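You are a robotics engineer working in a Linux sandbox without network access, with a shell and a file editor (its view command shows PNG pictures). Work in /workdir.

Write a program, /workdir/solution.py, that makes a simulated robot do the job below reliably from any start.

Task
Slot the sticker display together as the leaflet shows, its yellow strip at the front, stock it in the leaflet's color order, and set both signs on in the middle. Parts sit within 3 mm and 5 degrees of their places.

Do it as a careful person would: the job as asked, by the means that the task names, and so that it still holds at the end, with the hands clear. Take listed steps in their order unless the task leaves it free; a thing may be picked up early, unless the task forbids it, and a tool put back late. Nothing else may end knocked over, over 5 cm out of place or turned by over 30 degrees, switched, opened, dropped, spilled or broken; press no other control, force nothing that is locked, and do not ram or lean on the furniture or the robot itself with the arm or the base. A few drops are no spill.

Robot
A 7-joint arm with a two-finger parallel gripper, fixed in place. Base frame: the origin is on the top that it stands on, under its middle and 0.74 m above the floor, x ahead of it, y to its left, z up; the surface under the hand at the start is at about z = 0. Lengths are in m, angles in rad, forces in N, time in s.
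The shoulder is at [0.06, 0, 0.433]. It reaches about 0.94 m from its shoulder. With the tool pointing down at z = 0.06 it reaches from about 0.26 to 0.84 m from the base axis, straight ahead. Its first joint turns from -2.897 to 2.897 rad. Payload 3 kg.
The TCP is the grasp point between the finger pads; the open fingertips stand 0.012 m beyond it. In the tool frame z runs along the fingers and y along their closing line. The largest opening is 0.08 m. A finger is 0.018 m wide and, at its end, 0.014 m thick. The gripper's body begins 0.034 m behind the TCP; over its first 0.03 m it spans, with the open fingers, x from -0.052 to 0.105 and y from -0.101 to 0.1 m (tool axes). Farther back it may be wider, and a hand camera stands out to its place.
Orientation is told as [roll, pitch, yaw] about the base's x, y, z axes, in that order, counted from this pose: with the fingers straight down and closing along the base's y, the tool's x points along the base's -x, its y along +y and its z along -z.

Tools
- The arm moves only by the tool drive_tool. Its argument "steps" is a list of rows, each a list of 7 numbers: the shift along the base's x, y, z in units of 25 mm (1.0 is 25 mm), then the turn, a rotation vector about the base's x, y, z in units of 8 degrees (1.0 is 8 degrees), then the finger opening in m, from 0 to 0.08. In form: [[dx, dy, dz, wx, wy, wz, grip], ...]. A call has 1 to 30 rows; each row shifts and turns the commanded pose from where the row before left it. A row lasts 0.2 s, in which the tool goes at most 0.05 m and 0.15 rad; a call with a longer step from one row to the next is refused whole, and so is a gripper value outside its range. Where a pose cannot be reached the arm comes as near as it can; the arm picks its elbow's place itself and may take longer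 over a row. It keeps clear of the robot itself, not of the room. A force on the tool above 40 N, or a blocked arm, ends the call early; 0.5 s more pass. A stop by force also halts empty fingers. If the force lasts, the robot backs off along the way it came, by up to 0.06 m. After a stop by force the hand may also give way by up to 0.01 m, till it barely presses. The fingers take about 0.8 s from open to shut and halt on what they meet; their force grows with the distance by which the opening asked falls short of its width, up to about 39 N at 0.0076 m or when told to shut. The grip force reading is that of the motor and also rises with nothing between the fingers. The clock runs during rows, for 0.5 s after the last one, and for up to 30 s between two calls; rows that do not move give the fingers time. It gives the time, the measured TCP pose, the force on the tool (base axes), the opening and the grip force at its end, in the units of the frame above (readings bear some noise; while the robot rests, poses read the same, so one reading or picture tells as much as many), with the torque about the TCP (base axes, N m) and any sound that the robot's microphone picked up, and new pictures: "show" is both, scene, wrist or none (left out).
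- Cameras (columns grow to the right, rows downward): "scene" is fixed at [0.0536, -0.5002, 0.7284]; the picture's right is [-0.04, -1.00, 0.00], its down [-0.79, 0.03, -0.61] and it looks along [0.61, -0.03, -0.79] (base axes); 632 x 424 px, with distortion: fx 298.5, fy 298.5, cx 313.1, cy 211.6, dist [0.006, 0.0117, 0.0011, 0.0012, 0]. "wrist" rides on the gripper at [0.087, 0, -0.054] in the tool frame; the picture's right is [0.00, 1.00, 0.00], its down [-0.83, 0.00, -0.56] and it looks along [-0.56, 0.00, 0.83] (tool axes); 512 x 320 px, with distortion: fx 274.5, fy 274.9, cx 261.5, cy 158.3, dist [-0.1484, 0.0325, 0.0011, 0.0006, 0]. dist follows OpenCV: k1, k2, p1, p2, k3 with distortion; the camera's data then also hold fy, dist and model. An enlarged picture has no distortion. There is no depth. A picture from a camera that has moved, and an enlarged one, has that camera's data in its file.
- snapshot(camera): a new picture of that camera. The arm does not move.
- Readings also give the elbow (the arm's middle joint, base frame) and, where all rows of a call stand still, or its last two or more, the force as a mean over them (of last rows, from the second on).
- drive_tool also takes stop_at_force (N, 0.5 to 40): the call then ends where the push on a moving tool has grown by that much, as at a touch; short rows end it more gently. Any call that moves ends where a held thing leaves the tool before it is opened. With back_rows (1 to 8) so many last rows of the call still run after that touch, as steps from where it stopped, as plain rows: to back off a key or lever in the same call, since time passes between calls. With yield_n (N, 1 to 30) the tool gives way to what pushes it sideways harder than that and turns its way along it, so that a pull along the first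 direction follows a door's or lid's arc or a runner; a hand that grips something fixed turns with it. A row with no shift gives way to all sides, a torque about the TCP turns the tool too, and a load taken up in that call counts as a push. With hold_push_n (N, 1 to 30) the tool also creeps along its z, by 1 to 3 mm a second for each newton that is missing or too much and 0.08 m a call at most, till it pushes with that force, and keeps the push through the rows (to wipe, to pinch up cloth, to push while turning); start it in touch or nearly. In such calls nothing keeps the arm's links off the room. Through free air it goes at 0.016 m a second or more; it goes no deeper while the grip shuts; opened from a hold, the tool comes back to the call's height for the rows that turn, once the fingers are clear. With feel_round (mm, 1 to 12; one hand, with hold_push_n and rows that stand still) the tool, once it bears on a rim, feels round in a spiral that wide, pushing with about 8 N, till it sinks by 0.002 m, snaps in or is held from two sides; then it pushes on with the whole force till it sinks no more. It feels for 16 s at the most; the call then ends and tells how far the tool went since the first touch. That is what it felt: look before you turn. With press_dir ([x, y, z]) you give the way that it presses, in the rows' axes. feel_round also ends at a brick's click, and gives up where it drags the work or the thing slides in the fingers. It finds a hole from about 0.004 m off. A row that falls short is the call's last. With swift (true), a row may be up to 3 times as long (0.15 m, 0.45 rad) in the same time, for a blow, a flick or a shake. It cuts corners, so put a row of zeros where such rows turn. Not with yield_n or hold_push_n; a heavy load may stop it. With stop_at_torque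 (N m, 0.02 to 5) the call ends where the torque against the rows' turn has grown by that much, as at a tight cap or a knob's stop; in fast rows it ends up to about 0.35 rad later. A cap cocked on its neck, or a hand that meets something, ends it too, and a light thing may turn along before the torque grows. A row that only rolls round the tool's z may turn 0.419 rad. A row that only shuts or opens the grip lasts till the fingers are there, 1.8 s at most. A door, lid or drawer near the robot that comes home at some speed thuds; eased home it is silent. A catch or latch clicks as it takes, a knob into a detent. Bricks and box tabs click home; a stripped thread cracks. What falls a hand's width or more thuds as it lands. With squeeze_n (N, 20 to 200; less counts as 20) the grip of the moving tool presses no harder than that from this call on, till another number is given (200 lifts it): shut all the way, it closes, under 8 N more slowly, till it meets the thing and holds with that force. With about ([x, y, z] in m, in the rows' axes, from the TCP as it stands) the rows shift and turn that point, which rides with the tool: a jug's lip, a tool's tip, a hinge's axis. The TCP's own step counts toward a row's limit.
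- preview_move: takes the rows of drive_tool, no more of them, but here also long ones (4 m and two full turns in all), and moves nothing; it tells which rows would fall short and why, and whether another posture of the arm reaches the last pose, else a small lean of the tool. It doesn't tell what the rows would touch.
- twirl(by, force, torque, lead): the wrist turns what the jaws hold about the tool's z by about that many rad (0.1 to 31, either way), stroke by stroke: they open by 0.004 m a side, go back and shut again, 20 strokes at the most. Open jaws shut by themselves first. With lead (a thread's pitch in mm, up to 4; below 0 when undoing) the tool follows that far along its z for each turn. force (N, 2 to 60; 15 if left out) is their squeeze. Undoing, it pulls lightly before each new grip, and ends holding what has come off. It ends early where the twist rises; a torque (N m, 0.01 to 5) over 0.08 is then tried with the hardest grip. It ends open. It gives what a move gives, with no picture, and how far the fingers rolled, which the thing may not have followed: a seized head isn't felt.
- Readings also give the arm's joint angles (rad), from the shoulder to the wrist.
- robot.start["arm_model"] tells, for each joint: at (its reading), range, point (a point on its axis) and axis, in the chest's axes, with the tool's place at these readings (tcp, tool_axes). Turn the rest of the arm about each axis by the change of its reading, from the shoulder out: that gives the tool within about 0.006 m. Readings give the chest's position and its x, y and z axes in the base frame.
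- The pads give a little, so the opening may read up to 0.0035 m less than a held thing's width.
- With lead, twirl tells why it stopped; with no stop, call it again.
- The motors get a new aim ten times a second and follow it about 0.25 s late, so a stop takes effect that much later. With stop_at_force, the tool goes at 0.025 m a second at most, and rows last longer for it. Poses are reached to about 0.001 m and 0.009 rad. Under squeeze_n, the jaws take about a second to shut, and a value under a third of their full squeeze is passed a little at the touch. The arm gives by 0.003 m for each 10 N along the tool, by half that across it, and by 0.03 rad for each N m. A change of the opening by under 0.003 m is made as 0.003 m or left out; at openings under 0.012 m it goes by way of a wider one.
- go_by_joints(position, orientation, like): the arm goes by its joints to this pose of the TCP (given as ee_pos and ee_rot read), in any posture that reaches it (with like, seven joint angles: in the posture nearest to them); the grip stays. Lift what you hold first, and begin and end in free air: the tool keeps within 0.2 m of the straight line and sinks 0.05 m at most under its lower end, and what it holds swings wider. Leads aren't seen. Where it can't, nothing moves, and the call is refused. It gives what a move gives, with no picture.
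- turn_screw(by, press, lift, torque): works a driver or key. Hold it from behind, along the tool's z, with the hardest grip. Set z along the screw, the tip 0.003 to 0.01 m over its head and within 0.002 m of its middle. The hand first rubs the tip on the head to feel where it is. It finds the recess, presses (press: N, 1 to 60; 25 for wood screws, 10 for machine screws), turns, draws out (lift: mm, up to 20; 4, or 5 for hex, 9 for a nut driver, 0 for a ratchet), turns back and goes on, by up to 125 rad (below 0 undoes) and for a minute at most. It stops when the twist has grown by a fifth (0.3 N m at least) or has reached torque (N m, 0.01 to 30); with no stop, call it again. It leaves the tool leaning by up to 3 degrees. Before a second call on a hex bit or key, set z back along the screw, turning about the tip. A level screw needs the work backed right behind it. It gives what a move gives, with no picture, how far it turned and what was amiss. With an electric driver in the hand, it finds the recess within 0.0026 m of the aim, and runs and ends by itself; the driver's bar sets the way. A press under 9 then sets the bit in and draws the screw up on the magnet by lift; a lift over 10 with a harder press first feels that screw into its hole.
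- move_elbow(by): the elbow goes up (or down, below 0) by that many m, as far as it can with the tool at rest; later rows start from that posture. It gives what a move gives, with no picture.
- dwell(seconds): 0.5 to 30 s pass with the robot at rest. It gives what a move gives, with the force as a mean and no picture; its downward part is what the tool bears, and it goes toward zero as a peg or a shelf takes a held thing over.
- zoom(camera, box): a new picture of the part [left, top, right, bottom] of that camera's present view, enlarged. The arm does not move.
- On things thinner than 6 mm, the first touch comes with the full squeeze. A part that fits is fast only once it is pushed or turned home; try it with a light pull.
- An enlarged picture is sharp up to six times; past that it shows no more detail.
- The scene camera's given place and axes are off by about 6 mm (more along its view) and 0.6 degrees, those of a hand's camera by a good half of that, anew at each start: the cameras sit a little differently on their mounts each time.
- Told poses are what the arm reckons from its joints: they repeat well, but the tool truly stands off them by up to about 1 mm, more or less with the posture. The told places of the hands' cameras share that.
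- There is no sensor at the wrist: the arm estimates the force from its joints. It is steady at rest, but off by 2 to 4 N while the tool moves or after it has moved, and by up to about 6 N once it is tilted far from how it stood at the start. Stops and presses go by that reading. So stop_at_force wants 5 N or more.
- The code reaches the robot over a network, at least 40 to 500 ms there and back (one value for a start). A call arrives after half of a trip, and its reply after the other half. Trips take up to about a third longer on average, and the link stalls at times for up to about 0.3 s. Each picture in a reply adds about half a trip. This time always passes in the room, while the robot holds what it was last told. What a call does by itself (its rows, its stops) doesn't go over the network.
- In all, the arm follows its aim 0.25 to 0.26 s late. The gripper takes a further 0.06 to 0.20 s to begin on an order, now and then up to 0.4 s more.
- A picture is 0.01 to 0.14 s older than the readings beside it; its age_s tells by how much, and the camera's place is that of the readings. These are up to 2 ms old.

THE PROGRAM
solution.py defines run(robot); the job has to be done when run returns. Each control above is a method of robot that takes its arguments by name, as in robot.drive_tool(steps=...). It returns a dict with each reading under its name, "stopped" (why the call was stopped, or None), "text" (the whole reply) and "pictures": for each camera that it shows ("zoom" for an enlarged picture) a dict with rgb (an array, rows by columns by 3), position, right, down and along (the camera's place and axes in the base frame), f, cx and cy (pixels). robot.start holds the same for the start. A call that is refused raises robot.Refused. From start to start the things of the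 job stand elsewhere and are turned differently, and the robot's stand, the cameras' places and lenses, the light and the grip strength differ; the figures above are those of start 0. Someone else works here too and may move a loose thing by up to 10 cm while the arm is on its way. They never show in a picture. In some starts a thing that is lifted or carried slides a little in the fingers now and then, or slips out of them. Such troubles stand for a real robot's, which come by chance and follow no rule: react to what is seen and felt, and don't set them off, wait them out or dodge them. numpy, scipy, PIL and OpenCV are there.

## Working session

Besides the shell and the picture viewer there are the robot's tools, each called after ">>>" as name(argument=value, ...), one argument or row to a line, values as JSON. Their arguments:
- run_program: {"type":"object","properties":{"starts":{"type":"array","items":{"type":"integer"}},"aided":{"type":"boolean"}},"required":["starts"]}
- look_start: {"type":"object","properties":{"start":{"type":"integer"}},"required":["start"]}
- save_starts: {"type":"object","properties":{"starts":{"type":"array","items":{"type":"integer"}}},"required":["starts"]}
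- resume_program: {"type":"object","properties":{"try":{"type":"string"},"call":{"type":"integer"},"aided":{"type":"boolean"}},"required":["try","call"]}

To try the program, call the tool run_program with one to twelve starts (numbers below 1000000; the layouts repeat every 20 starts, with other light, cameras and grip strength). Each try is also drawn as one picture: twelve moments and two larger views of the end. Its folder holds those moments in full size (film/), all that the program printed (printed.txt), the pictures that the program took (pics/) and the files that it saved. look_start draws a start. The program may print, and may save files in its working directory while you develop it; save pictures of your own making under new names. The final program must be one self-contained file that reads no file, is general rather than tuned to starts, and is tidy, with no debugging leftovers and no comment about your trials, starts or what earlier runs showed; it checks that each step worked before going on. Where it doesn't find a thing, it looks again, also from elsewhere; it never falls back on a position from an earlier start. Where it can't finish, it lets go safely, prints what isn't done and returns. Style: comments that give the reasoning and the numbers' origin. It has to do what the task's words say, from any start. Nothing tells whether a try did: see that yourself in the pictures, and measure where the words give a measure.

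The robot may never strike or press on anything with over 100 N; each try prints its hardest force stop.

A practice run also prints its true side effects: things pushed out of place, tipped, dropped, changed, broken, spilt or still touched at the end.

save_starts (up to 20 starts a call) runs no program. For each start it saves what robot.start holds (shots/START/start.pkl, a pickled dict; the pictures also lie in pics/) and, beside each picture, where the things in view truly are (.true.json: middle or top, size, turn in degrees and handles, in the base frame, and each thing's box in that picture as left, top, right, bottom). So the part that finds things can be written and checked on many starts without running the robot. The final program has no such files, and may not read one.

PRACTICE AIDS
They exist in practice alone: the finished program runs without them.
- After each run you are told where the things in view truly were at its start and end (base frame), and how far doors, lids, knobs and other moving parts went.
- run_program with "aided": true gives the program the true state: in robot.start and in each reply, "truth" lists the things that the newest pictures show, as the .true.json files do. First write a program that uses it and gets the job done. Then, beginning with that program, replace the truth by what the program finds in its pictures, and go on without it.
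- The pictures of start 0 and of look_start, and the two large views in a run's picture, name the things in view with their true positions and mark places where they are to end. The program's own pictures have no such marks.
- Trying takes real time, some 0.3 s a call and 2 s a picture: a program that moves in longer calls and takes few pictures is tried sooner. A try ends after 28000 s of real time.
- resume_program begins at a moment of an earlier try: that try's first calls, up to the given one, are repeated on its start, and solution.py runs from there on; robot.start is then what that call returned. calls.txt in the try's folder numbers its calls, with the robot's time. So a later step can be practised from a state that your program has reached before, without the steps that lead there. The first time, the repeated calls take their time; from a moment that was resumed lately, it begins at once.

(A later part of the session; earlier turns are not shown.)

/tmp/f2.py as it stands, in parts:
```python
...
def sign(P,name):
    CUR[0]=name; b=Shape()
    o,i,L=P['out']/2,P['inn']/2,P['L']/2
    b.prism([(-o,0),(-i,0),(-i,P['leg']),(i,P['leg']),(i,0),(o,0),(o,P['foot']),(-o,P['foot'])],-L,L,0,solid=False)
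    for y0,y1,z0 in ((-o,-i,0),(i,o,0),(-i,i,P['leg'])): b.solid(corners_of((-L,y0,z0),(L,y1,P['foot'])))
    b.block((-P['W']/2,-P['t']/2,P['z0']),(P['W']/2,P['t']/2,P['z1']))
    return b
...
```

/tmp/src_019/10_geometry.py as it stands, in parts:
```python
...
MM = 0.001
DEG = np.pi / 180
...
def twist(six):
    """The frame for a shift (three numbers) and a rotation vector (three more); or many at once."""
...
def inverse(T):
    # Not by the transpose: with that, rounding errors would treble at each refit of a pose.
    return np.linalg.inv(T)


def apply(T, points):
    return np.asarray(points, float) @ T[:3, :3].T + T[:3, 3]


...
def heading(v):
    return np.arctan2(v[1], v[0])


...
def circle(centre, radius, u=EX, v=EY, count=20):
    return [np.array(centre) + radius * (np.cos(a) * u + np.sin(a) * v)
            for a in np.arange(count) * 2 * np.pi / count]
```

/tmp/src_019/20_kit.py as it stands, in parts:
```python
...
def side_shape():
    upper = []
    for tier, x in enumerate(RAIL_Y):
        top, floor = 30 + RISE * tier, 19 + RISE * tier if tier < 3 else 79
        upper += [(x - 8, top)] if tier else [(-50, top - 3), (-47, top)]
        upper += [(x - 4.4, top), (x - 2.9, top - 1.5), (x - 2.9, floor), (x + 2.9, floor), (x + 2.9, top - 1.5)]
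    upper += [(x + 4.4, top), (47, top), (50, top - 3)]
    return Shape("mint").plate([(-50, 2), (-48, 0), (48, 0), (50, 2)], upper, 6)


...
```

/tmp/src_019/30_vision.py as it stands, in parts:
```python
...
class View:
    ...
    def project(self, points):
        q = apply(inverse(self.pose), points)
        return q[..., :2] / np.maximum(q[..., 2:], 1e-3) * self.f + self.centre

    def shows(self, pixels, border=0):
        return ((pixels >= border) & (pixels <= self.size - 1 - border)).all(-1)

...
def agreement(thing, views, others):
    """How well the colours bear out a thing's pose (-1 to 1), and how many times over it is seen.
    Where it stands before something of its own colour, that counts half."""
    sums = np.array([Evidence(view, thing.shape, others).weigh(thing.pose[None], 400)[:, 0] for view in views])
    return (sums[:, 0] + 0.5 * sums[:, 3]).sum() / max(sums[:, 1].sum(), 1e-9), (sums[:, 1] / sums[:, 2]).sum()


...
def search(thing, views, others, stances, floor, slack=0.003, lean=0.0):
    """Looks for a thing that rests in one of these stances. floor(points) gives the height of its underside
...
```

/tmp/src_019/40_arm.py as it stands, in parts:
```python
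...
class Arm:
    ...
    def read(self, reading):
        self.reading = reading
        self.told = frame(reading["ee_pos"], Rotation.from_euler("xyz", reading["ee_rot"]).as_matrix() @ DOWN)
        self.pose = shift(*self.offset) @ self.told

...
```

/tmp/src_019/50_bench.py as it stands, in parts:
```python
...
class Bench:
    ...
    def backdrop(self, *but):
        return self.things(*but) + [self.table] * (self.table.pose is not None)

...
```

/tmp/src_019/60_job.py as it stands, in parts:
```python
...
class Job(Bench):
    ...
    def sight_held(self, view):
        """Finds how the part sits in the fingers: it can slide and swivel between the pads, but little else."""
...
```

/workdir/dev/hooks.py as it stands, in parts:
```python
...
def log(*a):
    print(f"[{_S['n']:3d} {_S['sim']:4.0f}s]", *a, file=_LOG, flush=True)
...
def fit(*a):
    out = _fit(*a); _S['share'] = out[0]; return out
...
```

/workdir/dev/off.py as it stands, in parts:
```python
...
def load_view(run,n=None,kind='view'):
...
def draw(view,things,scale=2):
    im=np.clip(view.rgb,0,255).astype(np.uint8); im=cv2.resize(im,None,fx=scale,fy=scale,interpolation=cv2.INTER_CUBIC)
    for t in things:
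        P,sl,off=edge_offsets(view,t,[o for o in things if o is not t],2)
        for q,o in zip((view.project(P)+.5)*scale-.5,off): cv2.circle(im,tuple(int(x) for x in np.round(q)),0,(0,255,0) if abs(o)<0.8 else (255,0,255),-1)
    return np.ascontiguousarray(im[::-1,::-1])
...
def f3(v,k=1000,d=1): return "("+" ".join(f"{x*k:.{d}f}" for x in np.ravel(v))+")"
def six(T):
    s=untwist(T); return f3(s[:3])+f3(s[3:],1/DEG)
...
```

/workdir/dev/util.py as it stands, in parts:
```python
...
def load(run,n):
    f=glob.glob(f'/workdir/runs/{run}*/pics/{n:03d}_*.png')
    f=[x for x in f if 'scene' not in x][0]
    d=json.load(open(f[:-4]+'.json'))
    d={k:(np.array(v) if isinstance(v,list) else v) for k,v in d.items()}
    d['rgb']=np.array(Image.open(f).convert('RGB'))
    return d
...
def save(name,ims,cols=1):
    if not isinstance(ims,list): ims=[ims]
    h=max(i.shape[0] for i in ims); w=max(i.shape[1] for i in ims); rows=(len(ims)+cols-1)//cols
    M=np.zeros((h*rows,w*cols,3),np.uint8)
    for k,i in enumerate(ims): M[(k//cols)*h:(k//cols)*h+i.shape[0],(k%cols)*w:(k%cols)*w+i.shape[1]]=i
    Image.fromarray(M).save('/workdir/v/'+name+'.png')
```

```bash
cd /workdir && cat > /tmp/q.py <<'E'
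exec(open('/workdir/dev/off.py').read().split("if __name__")[0])
for d0 in sorted(glob.glob('/workdir/runs/01[89]_start*')):
    st=sorted(glob.glob(d0+'/state*.pkl'))
    if not st: continue
    d=pickle.load(open(st[0],'rb')); T=d['things']; B=inverse(T['base'])
    def s(n): return 'None' if n not in T else f3(apply(B,T[n][:3,3])+[0,0,.018],d=0)+' up%.1f'%T[n][2,2]
    M=B@T['mat']; L=B@T['leaflet']
    print(d0[-11:],'small',s('small sign'),'header',s('header sign'),'mat',f3(M[:2,3],d=0),'%.0f'%(heading(M[:3,0])/DEG),'leaf',f3(L[:2,3],d=0),'%.0f'%(heading(L[:3,0])/DEG),'base',f3(T['base'][:2,3],d=0),'%.0f'%(heading(T['base'][:3,0])/DEG))
E
python /tmp/q.py
```

```text
018_start40 small (123 124 0) up1.0 header (240 141 3) up1.0 mat (7 20) -180 leaf (-0 200) -0 base (554 -132) 45
018_start42 small (144 125 1) up1.0 header (240 141 4) up1.0 mat (0 20) -0 leaf (-0 200) -0 base (501 -285) 0
018_start43 small (24 148 1) up1.0 header (240 141 4) up1.0 mat (0 20) -180 leaf (-0 201) 0 base (556 -131) 45
018_start45 small (121 134 0) up1.0 header (240 141 4) up1.0 mat (0 19) -180 leaf (-0 201) -0 base (557 11) 45
018_start47 small (25 154 1) up1.0 header (240 141 4) up1.0 mat (0 20) 180 leaf (-0 201) -0 base (556 11) 45
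018_start50 small (80 141 3) up1.0 header (240 141 3) up1.0 mat (0 20) 180 leaf (-0 201) -0 base (556 -132) 45
018_start51 small (80 141 3) up1.0 header (240 141 3) up1.0 mat (-0 20) 0 leaf (-0 200) -0 base (626 -131) 45
018_start53 small (101 123 0) up1.0 header (240 141 3) up1.0 mat (0 20) 0 leaf (-0 201) 0 base (554 -130) 45
018_start54 small (28 157 0) up1.0 header (240 141 3) up1.0 mat (0 20) -180 leaf (-0 200) -0 base (499 -236) -0
018_start55 small (28 127 1) up1.0 header (240 141 4) up1.0 mat (21 20) -0 leaf (0 201) -0 base (521 188) 45
018_start57 small (39 151 0) up1.0 header (240 141 3) up1.0 mat (0 20) -180 leaf (-0 201) -0 base (401 -385) -0
019_start61 small (20 126 15) up-0.0 header (240 141 4) up1.0 mat (0 20) 180 leaf (-0 200) 0 base (625 -60) 45
019_start62 small (144 125 0) up1.0 header (240 141 4) up1.0 mat (0 19) -180 leaf (-0 201) -0 base (500 -286) -0
019_start64 small (131 138 1) up1.0 header (240 141 4) up1.0 mat (0 20) 180 leaf (-0 201) -0 base (556 -131) 45
019_start66 small (104 133 -0) up1.0 header (240 141 4) up1.0 mat (0 20) -180 leaf (-0 201) -0 base (556 -130) 45
019_start67 small (25 154 0) up1.0 header (240 141 4) up1.0 mat (-0 20) -180 leaf (0 204) -1 base (556 11) 45
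019_start68 small (33 148 0) up1.0 header (240 141 3) up1.0 mat (19 20) -180 leaf (-0 201) 0 base (554 -131) 45
019_start70 small (80 141 3) up1.0 header (240 141 3) up1.0 mat (-0 20) -180 leaf (-0 201) -0 base (554 -132) 45
019_start71 small (80 140 3) up1.0 header (240 140 5) up1.0 mat (0 20) 180 leaf (-0 201) -0 base (627 -131) 45
019_start73 small (101 123 -0) up1.0 header (240 141 3) up1.0 mat (15 20) -180 leaf (-0 201) -0 base (555 -132) 45
019_start74 small (28 157 1) up1.0 header (240 141 3) up1.0 mat (1 20) -180 leaf (0 201) -0 base (501 -236) -0
019_start75 small (28 128 -0) up1.0 header (240 141 3) up1.0 mat (1 20) -180 leaf (0 201) 0 base (522 188) 45
019_start77 small (40 151 0) up1.0 header (240 141 3) up1.0 mat (0 19) -180 leaf (-0 200) -0 base (399 -385) 0
```

```bash
cd /workdir && cat > /tmp/q.py <<'E'
exec(open('/workdir/dev/off.py').read().split("if __name__")[0])
ims=[]
for run,n in (('019_start73',67),('019_start77',84),('019_start61',79)):
    job,view=load_view(run,n); p=job.held; before=p.pose; g=job.grasp
    ims.append(draw(view,[p],2)[0:520,312:712].copy())
    for name,pose in (('asis',before),):
        p.pose=pose; sh=fit([p],[view],job.backdrop(p),pose@g,[0.001, 0.0002, 0.0005, 0.003, 0.008, 0.003],(5,3,2,2)); print(run,name,np.round(sh,2),np.round(agreement(p,[view],job.backdrop(p)),2),six(inverse(g)@inverse(p.pose)@job.arm.pose))
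    p.pose=before; m=job.sight_held(view); print(' ->',m,six(inverse(g)@job.grasp), fit([p],[view],job.backdrop(p),p.pose@g,[1e-5]*6,(2,)))
    ims.append(draw(view,[p],2)[0:520,312:712].copy())
save('a',[ims[i] for i in (0,2,4,1,3,5)],3)
E
python /tmp/q.py
```

```text
019_start73 asis [0.88 0.43] [0.69 0.71] (0.2 0.1 -0.0)(0.0 0.1 0.0)
 -> 1.62078738523428 (2.6 -0.3 1.9)(-0.2 -2.9 0.3) (np.float64(0.8762541806020067), np.float64(0.8726599945739405))
019_start77 asis [0.95 0.39] [0.83 0.77] (-0.4 -0.0 -0.1)(-0.0 0.0 -0.0)
 -> 1.7354080995634367 (1.4 0.0 2.1)(-0.0 -3.0 0.0) (np.float64(0.9389312977099237), np.float64(0.9354744980339317))
019_start61 asis [0.95 0.39] [0.73 0.78] (0.1 -0.0 0.1)(-0.1 -0.0 0.0)
 -> 1.68602517325149 (0.1 -0.0 0.1)(-0.1 -0.0 0.0) (np.float64(0.9510703363914373), np.float64(0.3886851041683089))
```

View /workdir/v/a.png

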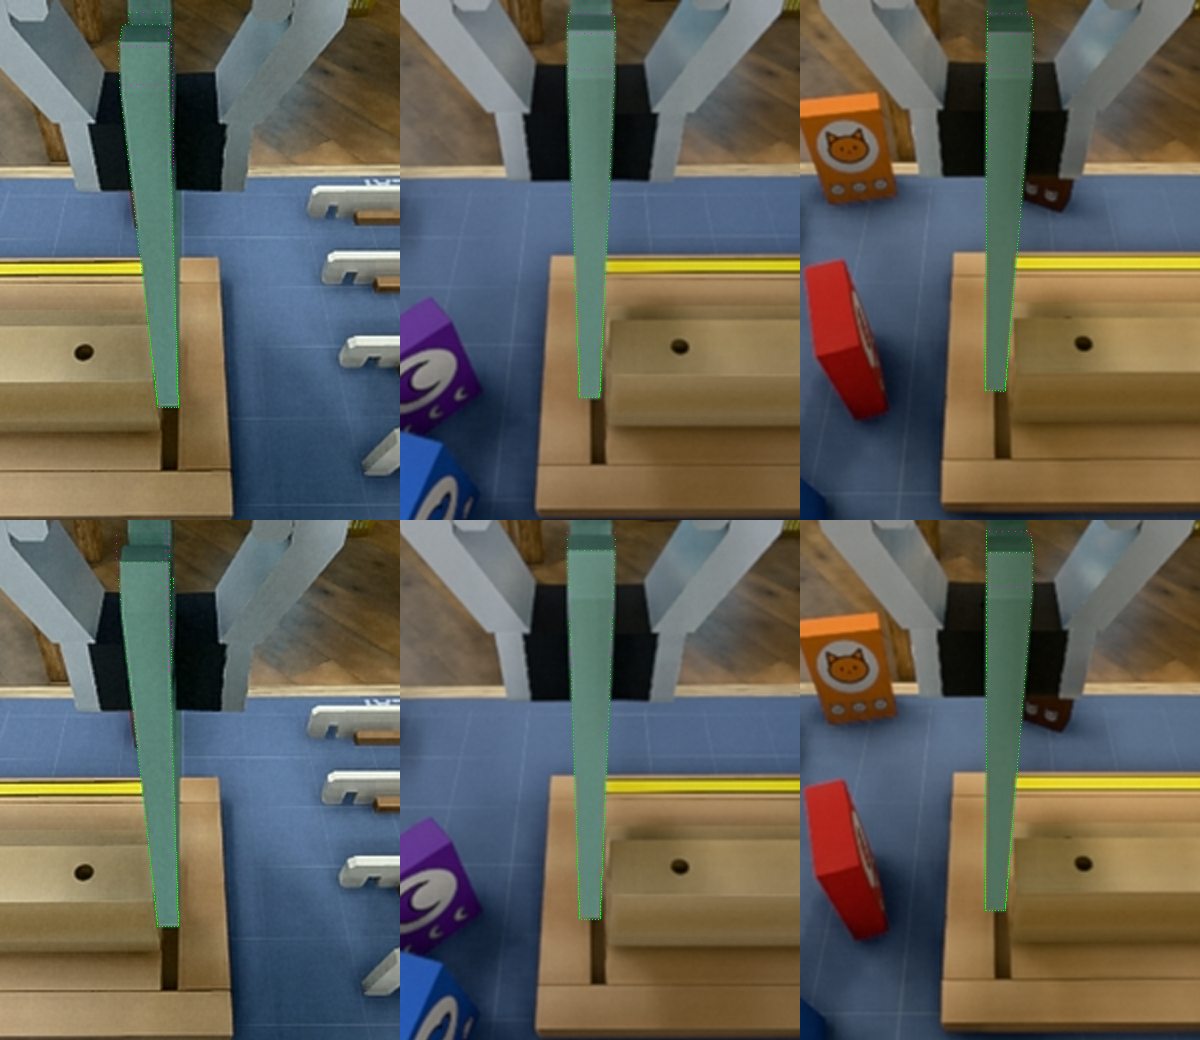

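```bash
cd /workdir && cat > /tmp/q.py <<'E'
exec(open('/workdir/dev/off.py').read().split("if __name__")[0])
ims=[]
for run,n in (('019_start73',67),('019_start77',84),('019_start61',79)):
    job,view=load_view(run,n); p=job.held
    im=np.ascontiguousarray(cv2.resize(np.clip(view.rgb*1.3,0,255).astype(np.uint8),None,fx=5,fy=5,interpolation=cv2.INTER_CUBIC))
    for x,z in ((50,99),(47,102),(41.15,102),(39.65,100.5),(33.85,100.5),(32.35,102),(28.75,102),(50,2),(50,90),(50,80)):
        q=(view.project(apply(p.pose,np.array([x,0,z])*MM))+.5)*5-.5
        cv2.line(im,(int(q[0])+70,int(q[1])),(int(q[0])+100,int(q[1])),(255,0,255),1); print(run,x,z,(q/5).round(1)) if n==67 else 0
    ims.append(np.ascontiguousarray(im[::-1,::-1][0:400,1100:1500]))
    print(view.size, f3(apply(inverse(p.pose),view.pose[:3,3])))
# a lateral view
best=[]
for f in sorted(glob.glob('/workdir/runs/019_start77/view*.pkl'))[:60]:
    n=int(f[-7:-4]); job,view=load_view('019_start77',n)
    for nm in ('left side','right side'):
        p=job.by[nm]
        if p.pose is None or p is job.held: continue
        e=apply(inverse(p.pose),view.pose[:3,3])-[.04,0,.09]; c=apply(p.pose,[.04,0,.09])
        if view.shows(view.project(c),25): best.append((abs(e[1])/np.linalg.norm(e)**2*view.f,n,nm))
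for _,n,nm in sorted(best)[-3:]:
    job,view=load_view('019_start77',n); p=job.by[nm]; q=view.project(apply(p.pose,[.04,0,.09]))
    im=draw(view,[p],5)[::-1,::-1]; x,y=(q*5).astype(int); x=np.clip(x,200,im.shape[1]-200); y=np.clip(y,200,im.shape[0]-200); ims.append(np.ascontiguousarray(im[y-200:y+200,x-200:x+200][::-1,::-1]))
save('a',ims,3)
E
python /tmp/q.py
```

```text
019_start73 50 99 [283.9 277.6]
019_start73 47 102 [284.2 296.4]
019_start73 41.15 102 [283.  307.5]
019_start73 39.65 100.5 [282.3 303.9]
019_start73 33.85 100.5 [281.3 313.7]
019_start73 32.35 102 [281.4 322.1]
019_start73 28.75 102 [280.9 327.4]
019_start73 50 2 [271.8 116. ]
019_start73 50 90 [281.5 245.6]
019_start73 50 80 [279.4 217.8]
[512 320] (106.0 5.2 129.3)
[512 320] (109.7 -0.5 129.2)
[512 320] (111.1 -3.1 130.5)
```

View /workdir/v/a.png

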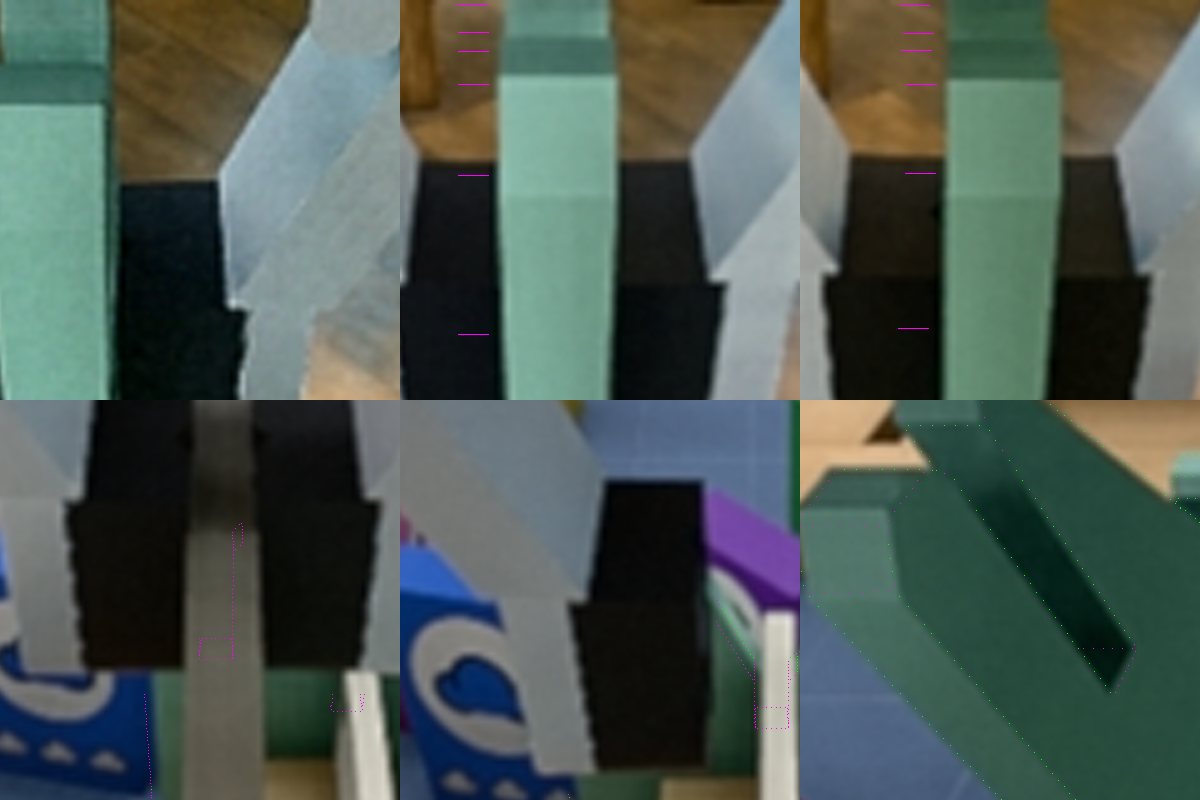

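```bash
cd /workdir && cat > /tmp/q.py <<'E'
exec(open('/workdir/dev/off.py').read().split("if __name__")[0])
# rectified lateral pictures of the side in its own plane
best=[]
for run in ('019_start77','019_start62','019_start74','019_start68'):
  for f in sorted(glob.glob(f'/workdir/runs/{run}/view*.pkl'))[:45]:
    n=int(f[-7:-4]); d=pickle.load(open(f,'rb'))
    if 'back panel' in d['placed'] or 'front rail' in d['placed']: break
    C=d['told']@twist(d['error'])
    for nm in ('left side','right side'):
        P=d['things'].get(nm)
        if P is None or d['held']==nm: continue
        e=apply(inverse(P),C[:3,3])-[.02,0,.07]; q=apply(inverse(C)@P,np.array([[.05,0,.102],[-.05,0,.03],[.05,0,0.02]])); px=q[:,:2]/q[:,2:]*d['f']+d['centre']
        if (px>0).all() and (px<[512,270]).all(): best.append((abs(e[1])/np.linalg.norm(e)**2*d['f'],run,n,nm))
ims=[]
for s,run,n,nm in sorted(best)[-4:]:
    job,view=load_view(run,n); p=job.by[nm]; fit([p],[view],job.backdrop(p),p.pose,[.002,.002,.0005,.004,.004,.02],(4,3,2))
    side=np.sign(apply(inverse(p.pose),view.pose[:3,3])[1]); k=5
    z,x=np.mgrid[108:-4:-1/k,-56:56:1/k]; pts=np.stack([x,0*x+3*side,z],-1)*MM
    im=cv2.remap(view.rgb,view.project(apply(p.pose,pts)).astype(np.float32),None,cv2.INTER_CUBIC); im=np.clip(im*1.5,0,255).astype(np.uint8)
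    for e in p.shape.edges[:,0]/MM:
        if abs(e[1]-3*side)<.01: cv2.circle(im,(int(round((e[0]+56)*k)),int(round((108-e[2])*k))),0,(255,0,255),-1)
    ims.append(im); print(s,run,n,nm)
save('a',ims,2)
E
python /tmp/q.py; sed -n 1,87p dev/dims.py | head -60
```

```text
798.543509445261 019_start68 80 right side
811.3406011828164 019_start77 60 right side
1280.29744945743 019_start62 64 left side
1306.8232270456188 019_start62 60 left side
import sys; sys.path.insert(0,'/workdir/dev')
from util import *
exec(open('/workdir/dev/geom_old.py').read())
Shape.solid_full=Shape.solid
def fast_solid(self,vertices,step=0):
    vertices=np.array(vertices,float); hull=ConvexHull(vertices)
    self.solids.append((np.unique(np.round(hull.equations,6),axis=0)*[1,1,1,MM],vertices*MM)); self.vertices=np.concatenate([self.vertices,vertices*MM]); return self
Shape.solid=fast_solid
# fixed counts so that finite differences line up
COUNTS={}
_edge=Shape.edge
def edge(self,a,b,normal,other=None,bright=(0,0,0),step=1.0):
    L=np.linalg.norm(np.subtract(b,a)); k=(CUR[0],self.__dict__.setdefault('k',0)); self.k+=1
    c=COUNTS.setdefault(k,max(1,int(L)))
    return _edge(self,a,b,normal,other,bright,L/(c+.5))
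Shape.edge=edge; CUR=[0]
def hidden(eye,P,things):
    h=np.zeros(len(P),bool)
    for sh,T in things:
        Ti=inverse(T); e=apply(Ti,eye); Q=apply(Ti,P)
        for pl,_ in sh.solids:
            a=pl[:,:3]@e+pl[:,3]+0.00015; b=Q@pl[:,:3].T+pl[:,3]+0.00015
            t=a/(a-b+1e-15)
            lo=np.where((a>0)&(b<=0),t,0).max(1); hi=np.where((a<=0)&(b>0),t,1).min(1)
            h|=(lo<hi)&~((a>0)&(b>0)).any(1)
    return h
def solve(pics,build,P0,sig,iters=(10,6,4,3,2,2,2),viewsig=(0.0003,0.0005),show=None,cam0=np.zeros(6)):
    names=list(P0); x=np.array([P0[k] for k in names],float); x0=x.copy(); sg=np.array([sig.get(k,sig['*']) for k in names])
    nv=len(pics); cam=np.array(cam0); vw=np.zeros((nv,6))
    told=[frame(p['position'],np.stack([p['right'],p['down'],p['along']],1)) for p in pics]
    def world(x):
        th=build(dict(zip(names,x)))
        E=np.concatenate([np.concatenate([apply(T,s.edges[:,0])[:,None],s.edges[:,1:]@T[:3,:3].T],1) for s,T in th])
        return th,E
    for reach in iters:
        th,E=world(x); dE=[]
        for i in range(len(x)):
            y=x.copy(); y[i]+=0.01; dE.append((world(y)[1][:,0]-E[:,0])/0.01 if sg[i]>0 else 0*E[:,0])
        dE=np.stack(dE,-1); rows=[];res=[];vis=[]
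        for k,p in enumerate(pics):
            C=told[k]@twist(cam)@twist(vw[k]); eye=C[:3,3]; R=C[:3,:3]
            Q=(E[:,0]-eye)@R; uv=Q[:,:2]/Q[:,2:]*p['f']+[p['cx'],p['cy']]; H,W=p['rgb'].shape[:2]
            ray=unit(eye-E[:,0])
            ok=(Q[:,2]>0.02)&(uv[:,0]>5)&(uv[:,0]<W-5)&(uv[:,1]>5)&(uv[:,1]<H-5)&(np.maximum((ray*E[:,2]).sum(1),(ray*E[:,3]).sum(1))>0.1)
            i=np.nonzero(ok)[0]; i=i[~hidden(eye,E[i,0],th)]
            if len(i)==0: vis.append((uv[i],uv[i],i,i)); continue
            Q=Q[i];uv=uv[i]
            D=np.zeros((len(i),2,3)); D[:,0,0]=D[:,1,1]=1; D[:,:,2]=-Q[:,:2]/Q[:,2:]; D*=(p['f']/Q[:,2])[:,None,None]
            t=unit(np.einsum('nij,nj->ni',D,E[i,1]@R)); n=np.stack([-t[:,1],t[:,0]],1); g=np.einsum('ni,nij->nj',n,D)
            s=np.arange(-reach-1.5,reach+1.6,0.5); im=p['rgb'].astype(np.float32)
            prof=sum(cv2.remap(im,*[(uv[:,None,c]+s*n[:,None,c]+o*t[:,None,c]).astype(np.float32) for c in (0,1)],cv2.INTER_LINEAR) for o in (-1,0,1))/3
            d=prof[:,4:]-prof[:,:-4]+prof[:,3:-1]-prof[:,1:-3]; s=s[2:-2]; mag=np.linalg.norm(d,axis=2)
            pol=np.sign((g*(E[i,4]@R)).sum(1)); mag=np.where((pol[:,None]*d.sum(2))<0,0,mag)
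            pk=(mag[:,1:-1]>=mag[:,2:])&(mag[:,1:-1]>mag[:,:-2])
            sc=np.where(pk,np.sqrt(mag[:,1:-1])*np.exp(-0.5*(s[1:-1]/(0.6*reach))**2),0); j=sc.argmax(1)+1; a=np.arange(len(i))
            m0,m1,m2=mag[a,j-1],mag[a,j],mag[a,j+1]; r=s[j]+0.25*(m2-m0)/np.maximum(2*m1-m0-m2,1e-6)
            good=(sc.max(1)>0)&(m1>25)
            J=np.zeros((len(i),len(x)+6+6*nv)); J[:,:len(x)]=np.einsum('nj,njk->nk',g@R.T,dE[i])
            Jc=np.concatenate([-g,-np.cross(Q,g)],1); J[:,len(x):len(x)+6]=Jc; J[:,len(x)+6+6*k:len(x)+12+6*k]=Jc
            rows.append(J[good]); res.append(r[good]); vis.append((uv,n,r,good))
```

View /workdir/v/a.png

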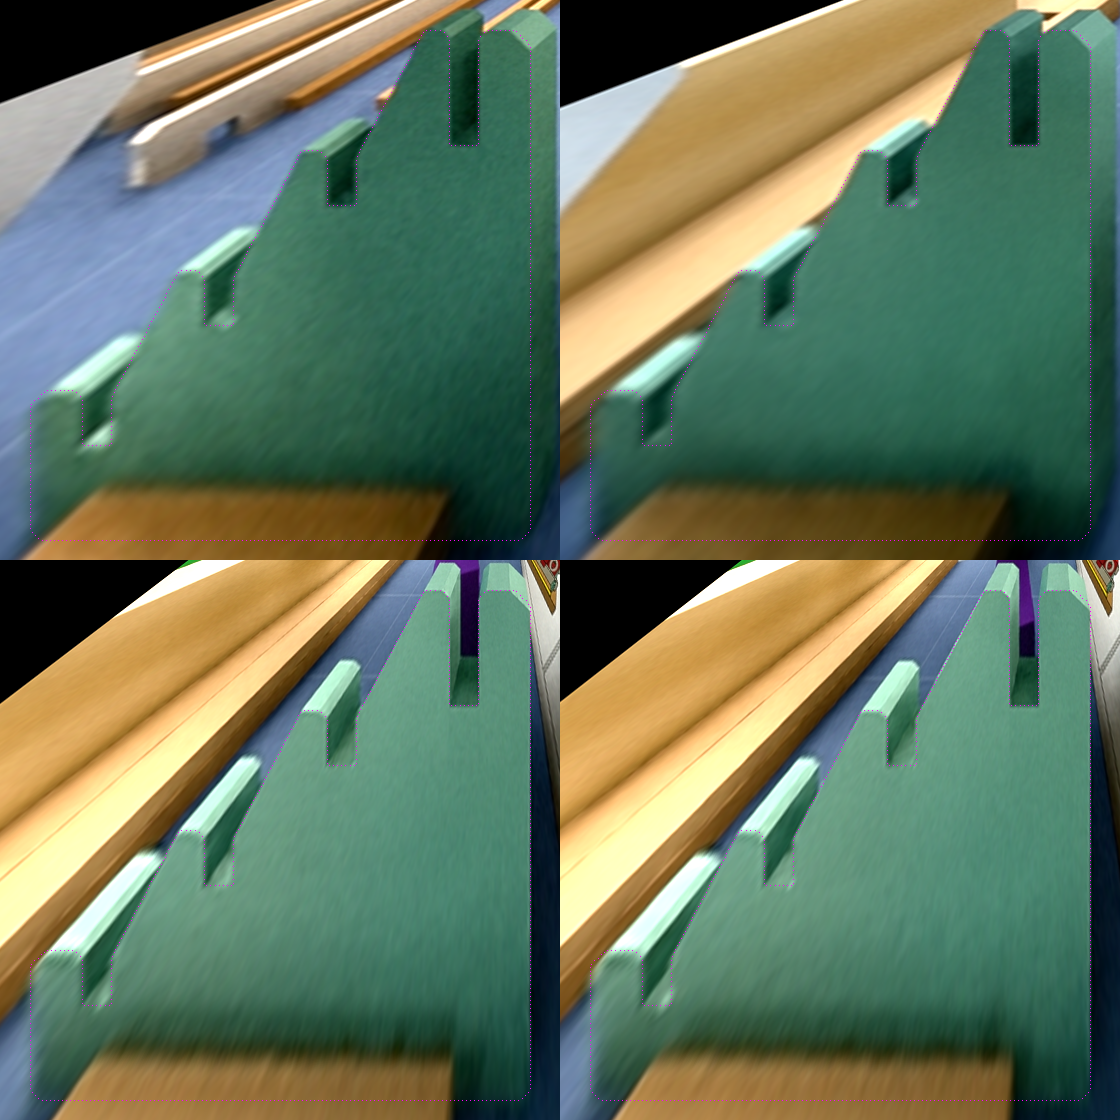

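```bash
cd /workdir && sed -i 's/upper += \[(x + 4.4, top), (47, top), (50, top - 3)\]/upper += [(x + 4.4, top), (46, top), (50, top - 4)]/' src/20_kit.py && cat > /tmp/q.py <<'E'
exec(open('/workdir/dev/off.py').read().split("if __name__")[0])
gains=pickle.load(open('/workdir/dev/gains.pkl','rb'))
for d0 in sorted(glob.glob('/workdir/runs/019_start*')):
  run=d0.split('/')[-1]
  for f in sorted(glob.glob(d0+'/view*.pkl'))[:70]:
    n=int(f[-7:-4]); d=pickle.load(open(f,'rb'))
    if d['held'] and 'side' in d['held']:
        job,view=load_view(run,n); p=job.held; g=job.grasp; before=p.pose
        sh=fit([p],[view],job.backdrop(p),before@g,[0.001, 0.0002, 0.0005, 0.003, 0.008, 0.003],(5,3,2,2)); p.pose=before
        m=job.sight_held(view); t=[t for t in job.truth if 'side' in t['name']]; t=min(t,key=lambda t:np.linalg.norm(t['centre']-p.middle))
        print(run,n,'tall' if g[0,0]>0 else 'low ',np.round(sh,2),'%.2f'%m,six(inverse(g)@job.grasp),'tilt',t.get('tilt'),'%.1f'%(np.arccos(p.pose[2,2])/DEG),f3(t['centre']-p.middle,d=0))
E
python /tmp/q.py
```

```text
019_start61 65 tall [0.98 0.82] 1.72 (0.3 -0.1 0.2)(0.0 -0.0 -0.0) tilt 0 0.4 (1 -2 0)
019_start61 79 tall [0.99 0.91] 1.74 (-0.1 -0.0 -0.1)(-0.1 0.1 0.0) tilt 0 0.2 (1 -2 -0)
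019_start61 106 low  [0.48 0.04] 1.55 (0.1 -0.0 -15.7)(0.0 0.7 -0.1) tilt 4 0.6 (1 -2 -8)
019_start61 119 low  [0.52 0.25] 1.34 (-1.1 -0.0 0.2)(0.1 -0.2 -0.1) tilt 5 0.4 (4 -4 -3)
019_start61 132 low  [0.77 0.42] 1.63 (-0.7 0.1 0.2)(-0.0 -0.4 0.0) tilt 4 0.4 (-0 0 -3)
019_start62 80 low  [0.96 0.88] 1.82 (0.2 -0.0 0.1)(0.0 0.0 -0.0) tilt 0 0.1 (0 1 -0)
019_start62 94 low  [0.96 0.83] 1.85 (-0.0 -0.0 0.2)(0.0 -0.1 -0.0) tilt 0 0.2 (0 1 -0)
019_start64 79 tall [0.97 0.83] 1.78 (0.2 -0.0 0.1)(0.0 0.1 -0.0) tilt 0 0.2 (0 -1 -0)
019_start64 96 tall [0.96 0.96] 1.76 (0.3 -0.0 0.1)(-0.0 0.1 -0.0) tilt 0 0.1 (-0 0 -0)
019_start66 81 tall [0.98 0.74] 1.84 (-0.1 -0.0 -0.0)(0.0 -0.0 -0.0) tilt 0 0.3 (-0 -1 0)
019_start66 98 tall [0.99 0.87] 1.84 (-0.4 -0.0 -0.0)(-0.0 0.0 -0.0) tilt 0 0.3 (0 -1 -0)
019_start67 65 low  [0.95 0.81] 1.85 (-0.2 0.0 -0.0)(-0.0 -0.0 -0.0) tilt 0 0.2 (-1 -0 -1)
019_start67 91 low  [0.97 0.84] 1.84 (-0.0 -0.0 0.3)(-0.0 -0.1 -0.0) tilt 0 0.6 (-0 -0 -1)
019_start67 106 low  [0.95 0.83] 1.82 (0.1 -0.0 0.1)(0.0 0.1 -0.0) tilt 0 0.4 (-1 -0 -0)
019_start68 85 tall [0.97 0.75] 1.81 (-0.3 -0.0 0.1)(-0.0 -0.1 -0.0) tilt 0 0.2 (1 -1 -0)
019_start68 102 tall [0.98 0.83] 1.86 (-0.4 0.0 -0.0)(-0.0 -0.0 0.0) tilt 0 0.3 (1 -1 -0)
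019_start70 80 tall [0.98 0.41] 1.83 (-0.3 0.0 -0.1)(-0.1 0.0 0.0) tilt 0 0.5 (1 1 -1)
019_start70 97 tall [0.98 0.65] 1.87 (-0.4 0.0 0.1)(-0.1 -0.1 0.0) tilt 0 0.1 (1 1 -1)
019_start71 66 tall [1. 1.] 1.84 (-0.0 -0.0 0.2)(-0.0 -0.1 -0.0) tilt 1 0.5 (-1 -0 0)
019_start71 83 tall [0.97 0.96] 1.77 (-0.5 -0.0 -0.1)(-0.1 -0.0 -0.0) tilt 0 0.3 (-1 -0 0)
019_start73 67 tall [0.9  0.69] 1.61 (0.2 0.1 -0.0)(0.0 0.1 0.0) tilt 0 0.5 (0 1 0)
019_start73 80 tall [0.82 0.34] 1.62 (0.4 0.1 1.1)(0.0 1.8 -0.1) tilt 5 1.4 (-0 1 -2)
019_start73 93 tall [0.67 0.21] 1.38 (0.1 0.1 -0.1)(-0.1 0.2 0.0) tilt 5 0.3 (1 -2 -5)
019_start73 124 tall [0.89 0.43] 1.57 (0.2 0.1 -0.1)(0.1 -0.1 0.0) tilt 1 0.2 (0 -0 -2)
019_start73 145 tall [0.9  0.82] 1.59 (0.0 0.1 -0.0)(-0.0 0.0 0.0) tilt 0 0.3 (1 0 0)
019_start74 66 low  [0.89 0.83] 1.72 (0.2 -0.0 0.2)(0.0 -0.1 -0.0) tilt 0 0.2 (-0 1 -1)
019_start74 80 low  [0.79 0.78] 1.63 (-0.2 -0.0 0.1)(0.0 -0.0 -0.0) tilt 0 0.3 (-0 2 -1)
019_start75 67 low  [0.94 0.81] 1.79 (0.0 0.1 0.4)(0.0 -0.2 -0.0) tilt 0 0.5 (-1 -1 1)
019_start75 81 low  [0.95 0.83] 1.87 (0.0 0.1 -0.0)(0.0 0.0 -0.0) tilt 0 0.2 (-2 0 1)
019_start77 65 tall [1. 1.] 1.83 (-0.2 -0.0 0.2)(-0.0 -0.1 -0.0) tilt 0 0.3 (1 -1 1)
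019_start77 84 tall [1. 1.] 1.84 (-0.3 -0.0 0.0)(-0.0 -0.0 0.0) tilt 0 0.3 (0 -1 1)
019_start77 97 tall [0.85 0.22] 1.56 (0.2 0.0 0.1)(-0.0 0.0 0.0) tilt 6 0.5 (0 -3 1)
```

```bash
cd /workdir && cat > dev/tries.py <<'E'
import re,sys,glob,collections
R=collections.defaultdict(list)
for f in sorted(glob.glob(f'/workdir/runs/{sys.argv[1]}_start*/log.txt')):
    hs=[];name='';nb=0;s=f.split('start')[-1].split('/')[0]
    for l in open(f):
        m=re.search(r'took (\w+ \w+) ',l)
        if m: name=m.group(1); hs=[]
        m=re.search(r'lower h=(\S+) off \((\S+) (\S+)\)',l)
        if m: hs.append(float(m.group(1)))
        if 'parked' in l: hs=[]
        if hs and ('inspect' in l or 'TROUBLE' in l):
            key=name if 'box' not in name else 'box %d'%nb
            if 'box' in name and ' ok ' in l: nb+=1
            R[key].append(s+':'+(','.join('%.0f'%h for h in hs[:7])+('..%d'%len(hs) if len(hs)>7 else '')) if len(hs)>1 else '.'); hs=[]
for k,v in R.items(): print(k,' '.join(v))
E
python dev/tries.py 019; python dev/tries.py 018 | head -4; grep -A14 "took right side" runs/019_start61/log.txt | head -20 | cut -c1-150
```

```text
low step . . . . . . . . . 74:9,0 . .
high step . . . . . . . . 73:9,-0 . . .
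left side . . 64:7,6,6,2 66:6,6,6,3 67:7,6,6,6,6,6,8..9 67:8,1 68:6,7,5,2 70:7,7,6,3 71:6,8,7,3 73:12,6,6,6,5,5,5..30 73:8,9,8,8,10,6,4..8 . . 77:6,7,6,6,4,3
right side 61:8,7,7,7,6,6,6..9 61:15,12,14,7,7,6,6..24 . 64:7,6,5,3 66:7,6,4,3 67:6,6,8,5,4,5,4..8 68:6,0 . 71:7,7,7,5,3 73:7,7,7,5,4,4 . 75:6,4,4,1 77:12,7,6,6,5,5,5..12
front rail . . 64:6,0 66:6,-0 . 68:4,0 70:6,6,0 . 73:7,0 . . .
middle rail 61:13,12,1 . 64:14,14,14,13,13,4,4 66:4,-0 . . . . 73:10,0 . .
rear rail . . . . . . . . . . .
back panel . . . 66:20,22,24,1 . . . . . . .
box 0 . . . . . . . . . . .
box 1 . . . . . . 68:44,44,44,42,42,42,41..30 68:49,50,50,49,50,50,49..12 . . 71:44,43,43,42,42,42,41..22 . . .
box 2 . . . 66:44,-1 67:44,44,43,43,42,41,41..30 . . . . . . .
box 3 . . 64:44,43,42,42,40,40,39..30 . . . . . . . . . .
box 4 . . 64:22,0 . . . . . . . . . .
box 5 61:45,44,44,43,42,42,42..30 . . . . 67:17,17,17,17,17,17,17..26 . . . . . .
box 6 . . 62:17,17,17,17,17,17,17..10 . . . . . . .
box 7 . . 66:21,-0 . . . .
box 8 . 66:17,17,17,18,17,17,18..30 . . . .
header sign . 62:16,16,-0 . . . . . . . .
small sign . 64:8,8,8,7,7,-3 67:8,8,8,9,8,8,9..12 68:9,8,-1 70:9,9,9,8,9,-1 71:9,9,9,9,9,8,9..9 . 77:9,9,-0
low step . . . . . . 51:14,14,13,13,12,12,12..30 51:10,10,10,10,10,10,10..30 . . . . .
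high step . 42:9,0 . . . . . . . . .
left side 40:7,6,6,2 . 43:7,6,5,2 . . 50:7,6,2 51:7,0 . 54:8,1 . 57:6,5,5,2
right side 40:8,8,9,6,7,5,4..8 42:7,4 43:7,6,4,3 . . 50:7,8,6,4 51:9,9,9,8,9,8,9..18 51:19,18,18,18,18,18,18..18 51:17,9,9,9,8,8,16..18 51:15,15,14,14,14,13,15..18 . . . .
[ 77  146s]   took right side (22 0 76) w 6 open 19 gap 5.9 lean 0 roll 0 price 0.11 r 0.48  TRUE-est (-0 -1 0) tilt 0/0 yaw -0
[ 79  149s]   held merit 1.69 (0.1 -0.0 0.1)(-0.1 -0.0 0.0) gap 5.9  TRUE-est (-0 -2 -0) tilt 0/0 yaw 0
[ 81  154s]   lower h=7.7 off (-0.3 -0.3) F (0 -0 2) 
[ 82  156s]   lower h=7.4 off (-0.1 -0.0) F (-0 0 2) 
[ 83  157s]   lower h=6.8 off (-0.6 -0.2) F (-0 1 -1) 
[ 84  159s]   lower h=6.7 off (0.2 -0.2) F (-0 0 -1) 
[ 85  160s]   lower h=5.5 off (0.1 -0.1) F (-0 -1 0) 
[ 86  162s]   lower h=6.1 off (0.2 -0.6) F (-1 -1 0) 
[ 87  164s]   lower h=5.5 off (-0.7 0.7) F (-1 -0 0) 
[ 88  165s]   lower h=4.1 off (1.0 -0.5) F (-1 0 0) 
[ 89  167s]   lower h=2.7 off (-0.5 1.2) F (-0 -0 1) 
[ 92  170s]   inspect right side BAD 1 merit 1.61 4.7 mm 0.2 deg (0.2 4.8 -0.1)  TRUE-est (-1 -3 4) tilt 4/0 yaw -0
[ 95  179s]   inspect right side BAD 2 merit 1.53 4.0 mm 3.9 deg (0.4 -1.3 3.4)  TRUE-est (-1 -1 -0) tilt 4/4 yaw -0
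[ 97  184s]   inspect right side BAD 3 merit 1.53 4.1 mm 4.0 deg (0.1 -1.3 3.6)  TRUE-est (-0 -1 -0) tilt 4/4 yaw -0
[ 97  184s] RIGHT SIDE real 875 cpu 21
--
[104  195s]   took right side (22 0 76) w 6 open 19 gap 5.5 lean 4 roll 0 price 0.17 r 0.66  TRUE-est (-1 -0 -1) tilt 4/4 yaw -0
[106  197s]   held merit 1.53 (0.1 -0.0 -15.7)(0.0 0.7 -0.1) gap 5.5  TRUE-est (-1 -2 -8) tilt 4/1 yaw 0
[108  201s]   lower h=14.7 off (3.9 -0.4) F (1 1 -2) 
[109  203s]   lower h=12.1 off (-0.3 -0.4) F (-1 -2 -0) 
```

```bash
cd /workdir && for s in 64 66 68 70 71 75; do echo == $s; awk '/took .* side/{f=1} f{print} /inspect .* side/{f=0}' runs/019_start$s/log.txt | cut -c13-125 | grep -v took; done | head -90
```

```text
== 64
  held merit 1.77 (0.2 -0.1 0.1)(0.0 0.1 -0.0) gap 6.1  TRUE-est (-0 -1 -0) tilt 0/0 yaw 0
  display True share 0.91 (-0.3 0.6 -0.3)(-0.0 -0.0 0.1)
  lower h=6.6 off (0.5 -0.7) F (-1 2 1) 
  lower h=6.3 off (0.5 -0.7) F (-1 1 -0) 
  lower h=5.7 off (-0.3 -0.0) F (0 1 -0) 
  lower h=2.4 off (0.9 0.1) F (0 1 0) 
  inspect left side ok 1 merit 1.62 1.2 mm 0.3 deg (-0.0 0.9 -0.1)  TRUE-est (-1 -2 4) tilt 5/0 yaw -0
  held merit 1.73 (0.3 -0.0 0.1)(-0.0 0.1 -0.0) gap 6.1  TRUE-est (-0 0 -0) tilt 0/0 yaw 0
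  display True share 0.76 (0.2 -0.4 -0.3)(-0.0 0.0 0.0)
  lower h=7.4 off (0.7 0.3) F (-1 2 -0) 
  lower h=6.4 off (-0.5 -0.5) F (-1 1 -1) 
  lower h=5.3 off (-0.0 0.0) F (-2 2 -1) 
  lower h=2.7 off (0.7 -0.9) F (-1 0 0) 
  inspect right side ok 1 merit 1.69 0.4 mm 0.7 deg (0.1 -0.3 -0.0)  TRUE-est (-1 -2 4) tilt 5/1 yaw 0
== 66
  held merit 1.87 (0.1 -0.0 0.2)(0.0 -0.2 -0.0) gap 5.9  TRUE-est (-1 -1 0) tilt 0/0 yaw -0
  lower h=6.3 off (0.2 0.0) F (-1 0 1) 
  lower h=6.5 off (-0.2 0.6) F (0 -2 -2) 
  lower h=6.3 off (-0.5 0.1) F (1 1 1) 
  lower h=2.6 off (1.0 -0.8) F (-2 -1 -1) 
  inspect left side ok 1 merit 1.71 0.5 mm 0.5 deg (0.3 -0.1 -0.2)  TRUE-est (-1 -2 5) tilt 5/0 yaw -0
  held merit 1.85 (-0.2 -0.0 0.2)(-0.0 -0.2 -0.0) gap 5.9  TRUE-est (-1 -1 -0) tilt 0/0 yaw 0
  display True share 0.79 (-0.3 0.1 0.1)(0.0 0.0 -0.0)
  lower h=7.1 off (0.1 -1.4) F (-1 1 0) 
  lower h=5.6 off (0.1 0.2) F (-2 -0 -2) 
  lower h=4.4 off (0.2 -0.3) F (-1 0 -2) 
  lower h=2.9 off (1.4 0.7) F (0 -0 1) 
  display True share 0.79 (0.0 -0.3 0.0)(0.0 0.0 -0.0)
  inspect right side ok 1 merit 1.66 1.6 mm 0.1 deg (0.5 1.4 -0.2)  TRUE-est (-1 -2 5) tilt 5/0 yaw 0
== 68
  held merit 1.79 (-0.3 -0.0 0.1)(-0.0 -0.1 -0.0) gap 5.9  TRUE-est (-0 -1 -0) tilt 0/0 yaw 0
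  lower h=6.0 off (0.1 0.1) F (0 1 2) 
  lower h=7.1 off (-0.0 -0.6) F (0 1 0) 
  lower h=5.3 off (-0.7 0.6) F (1 3 4) 
  lower h=2.4 off (0.8 -1.1) F (0 1 0) 
  inspect left side ok 1 merit 1.55 0.3 mm 0.5 deg (0.3 -0.6 -0.1)  TRUE-est (0 -3 4) tilt 5/0 yaw 0
  held merit 1.84 (-0.4 0.0 -0.0)(-0.0 -0.0 0.0) gap 5.9  TRUE-est (0 -1 -0) tilt 0/0 yaw 0
  display True share 0.74 (-0.0 -0.2 -0.1)(0.0 0.0 0.1)
  lower h=6.4 off (-0.2 -0.3) F (-1 0 2) 
  lower h=0.3 off (0.2 0.7) F (-1 -0 1) 
  display True share 0.77 (-0.1 -0.0 -0.1)(-0.0 -0.0 -0.0)
  inspect right side ok 1 merit 1.73 0.5 mm 0.3 deg (0.3 0.6 0.1)  TRUE-est (0 -1 0) tilt 0/0 yaw 0
== 70
  held merit 1.85 (-0.3 0.0 -0.0)(-0.1 -0.0 0.0) gap 6.0  TRUE-est (2 0 -1) tilt 0/0 yaw 0
  lower h=7.3 off (-0.1 0.5) F (-1 0 -1) 
  lower h=7.0 off (-0.3 0.0) F (-1 -1 -1) 
  lower h=5.7 off (-0.4 -0.3) F (-0 0 -1) 
  lower h=3.1 off (0.7 0.3) F (-0 -2 -2) 
  inspect left side ok 1 merit 1.53 0.7 mm 0.3 deg (0.4 0.8 -0.1)  TRUE-est (2 -3 4) tilt 5/0 yaw -0
  held merit 1.82 (0.6 0.0 1.1)(-0.1 -1.9 0.0) gap 6.0  TRUE-est (2 0 -1) tilt 0/2 yaw -0
  display True share 0.73 (-0.1 -0.1 0.1)(0.0 0.0 0.0)
  lower h=3.6 off (0.1 0.4) F (-1 -0 -1) 
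  display True share 0.70 (-0.4 -0.0 0.1)(0.0 0.0 -0.0)
  inspect right side ok 1 merit 1.62 1.5 mm 0.2 deg (0.1 1.4 -0.2)  TRUE-est (2 -2 4) tilt 5/0 yaw 0
== 71
  held merit 1.81 (-0.0 -0.0 0.1)(-0.0 -0.1 -0.0) gap 6.0  TRUE-est (-1 0 0) tilt 1/0 yaw 0
  lower h=6.5 off (0.1 0.7) F (0 1 -0) 
  lower h=8.1 off (0.4 -0.4) F (0 -0 1) 
  lower h=6.8 off (-0.1 0.8) F (-0 2 1) 
  lower h=2.8 off (1.1 -1.2) F (1 -1 1) 
  inspect left side ok 1 merit 1.60 1.1 mm 0.4 deg (-0.5 -1.3 0.0)  TRUE-est (-1 -1 5) tilt 5/0 yaw 0
  held merit 1.77 (-0.5 -0.0 -0.1)(-0.1 -0.1 -0.0) gap 6.0  TRUE-est (-1 1 0) tilt 0/0 yaw 0
  display True share 0.78 (-0.2 0.2 -0.2)(0.0 0.0 0.1)
  lower h=7.2 off (0.7 0.1) F (1 1 1) 
  lower h=7.2 off (-0.0 0.1) F (1 1 1) 
  lower h=6.7 off (-0.1 0.5) F (1 1 1) 
  lower h=4.6 off (0.9 -0.8) F (-0 -0 -1) 
  lower h=2.9 off (0.3 0.4) F (1 1 0) 
  display True share 0.75 (0.2 -0.3 0.1)(0.0 0.0 0.0)
  inspect right side ok 1 merit 1.61 2.3 mm 0.2 deg (-0.6 2.3 -0.0)  TRUE-est (-0 -2 5) tilt 5/0 yaw -0
== 75
  held merit 1.80 (0.0 0.1 0.4)(0.0 -0.2 -0.0) gap 6.0  TRUE-est (-1 0 1) tilt 0/0 yaw 0
  lower h=0.1 off (0.4 0.7) F (-2 1 2) 
  inspect left side ok 1 merit 1.82 0.5 mm 0.3 deg (0.1 0.0 0.3)  TRUE-est (-1 2 1) tilt 0/0 yaw -0
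  held merit 1.86 (0.0 0.1 -0.0)(0.0 0.0 -0.0) gap 6.0  TRUE-est (-1 1 1) tilt 0/0 yaw 0
  lower h=5.7 off (0.3 -0.6) F (-2 1 1) 
  lower h=4.5 off (0.1 1.4) F (-2 0 1) 
  lower h=4.5 off (-0.4 -0.1) F (-2 -1 1) 
  lower h=1.4 off (1.1 -1.5) F (-1 -0 1) 
  inspect right side ok 1 merit 1.63 0.7 mm 0.4 deg (0.4 -0.9 0.2)  TRUE-est (-1 -1 5) tilt 5/0 yaw 0
```

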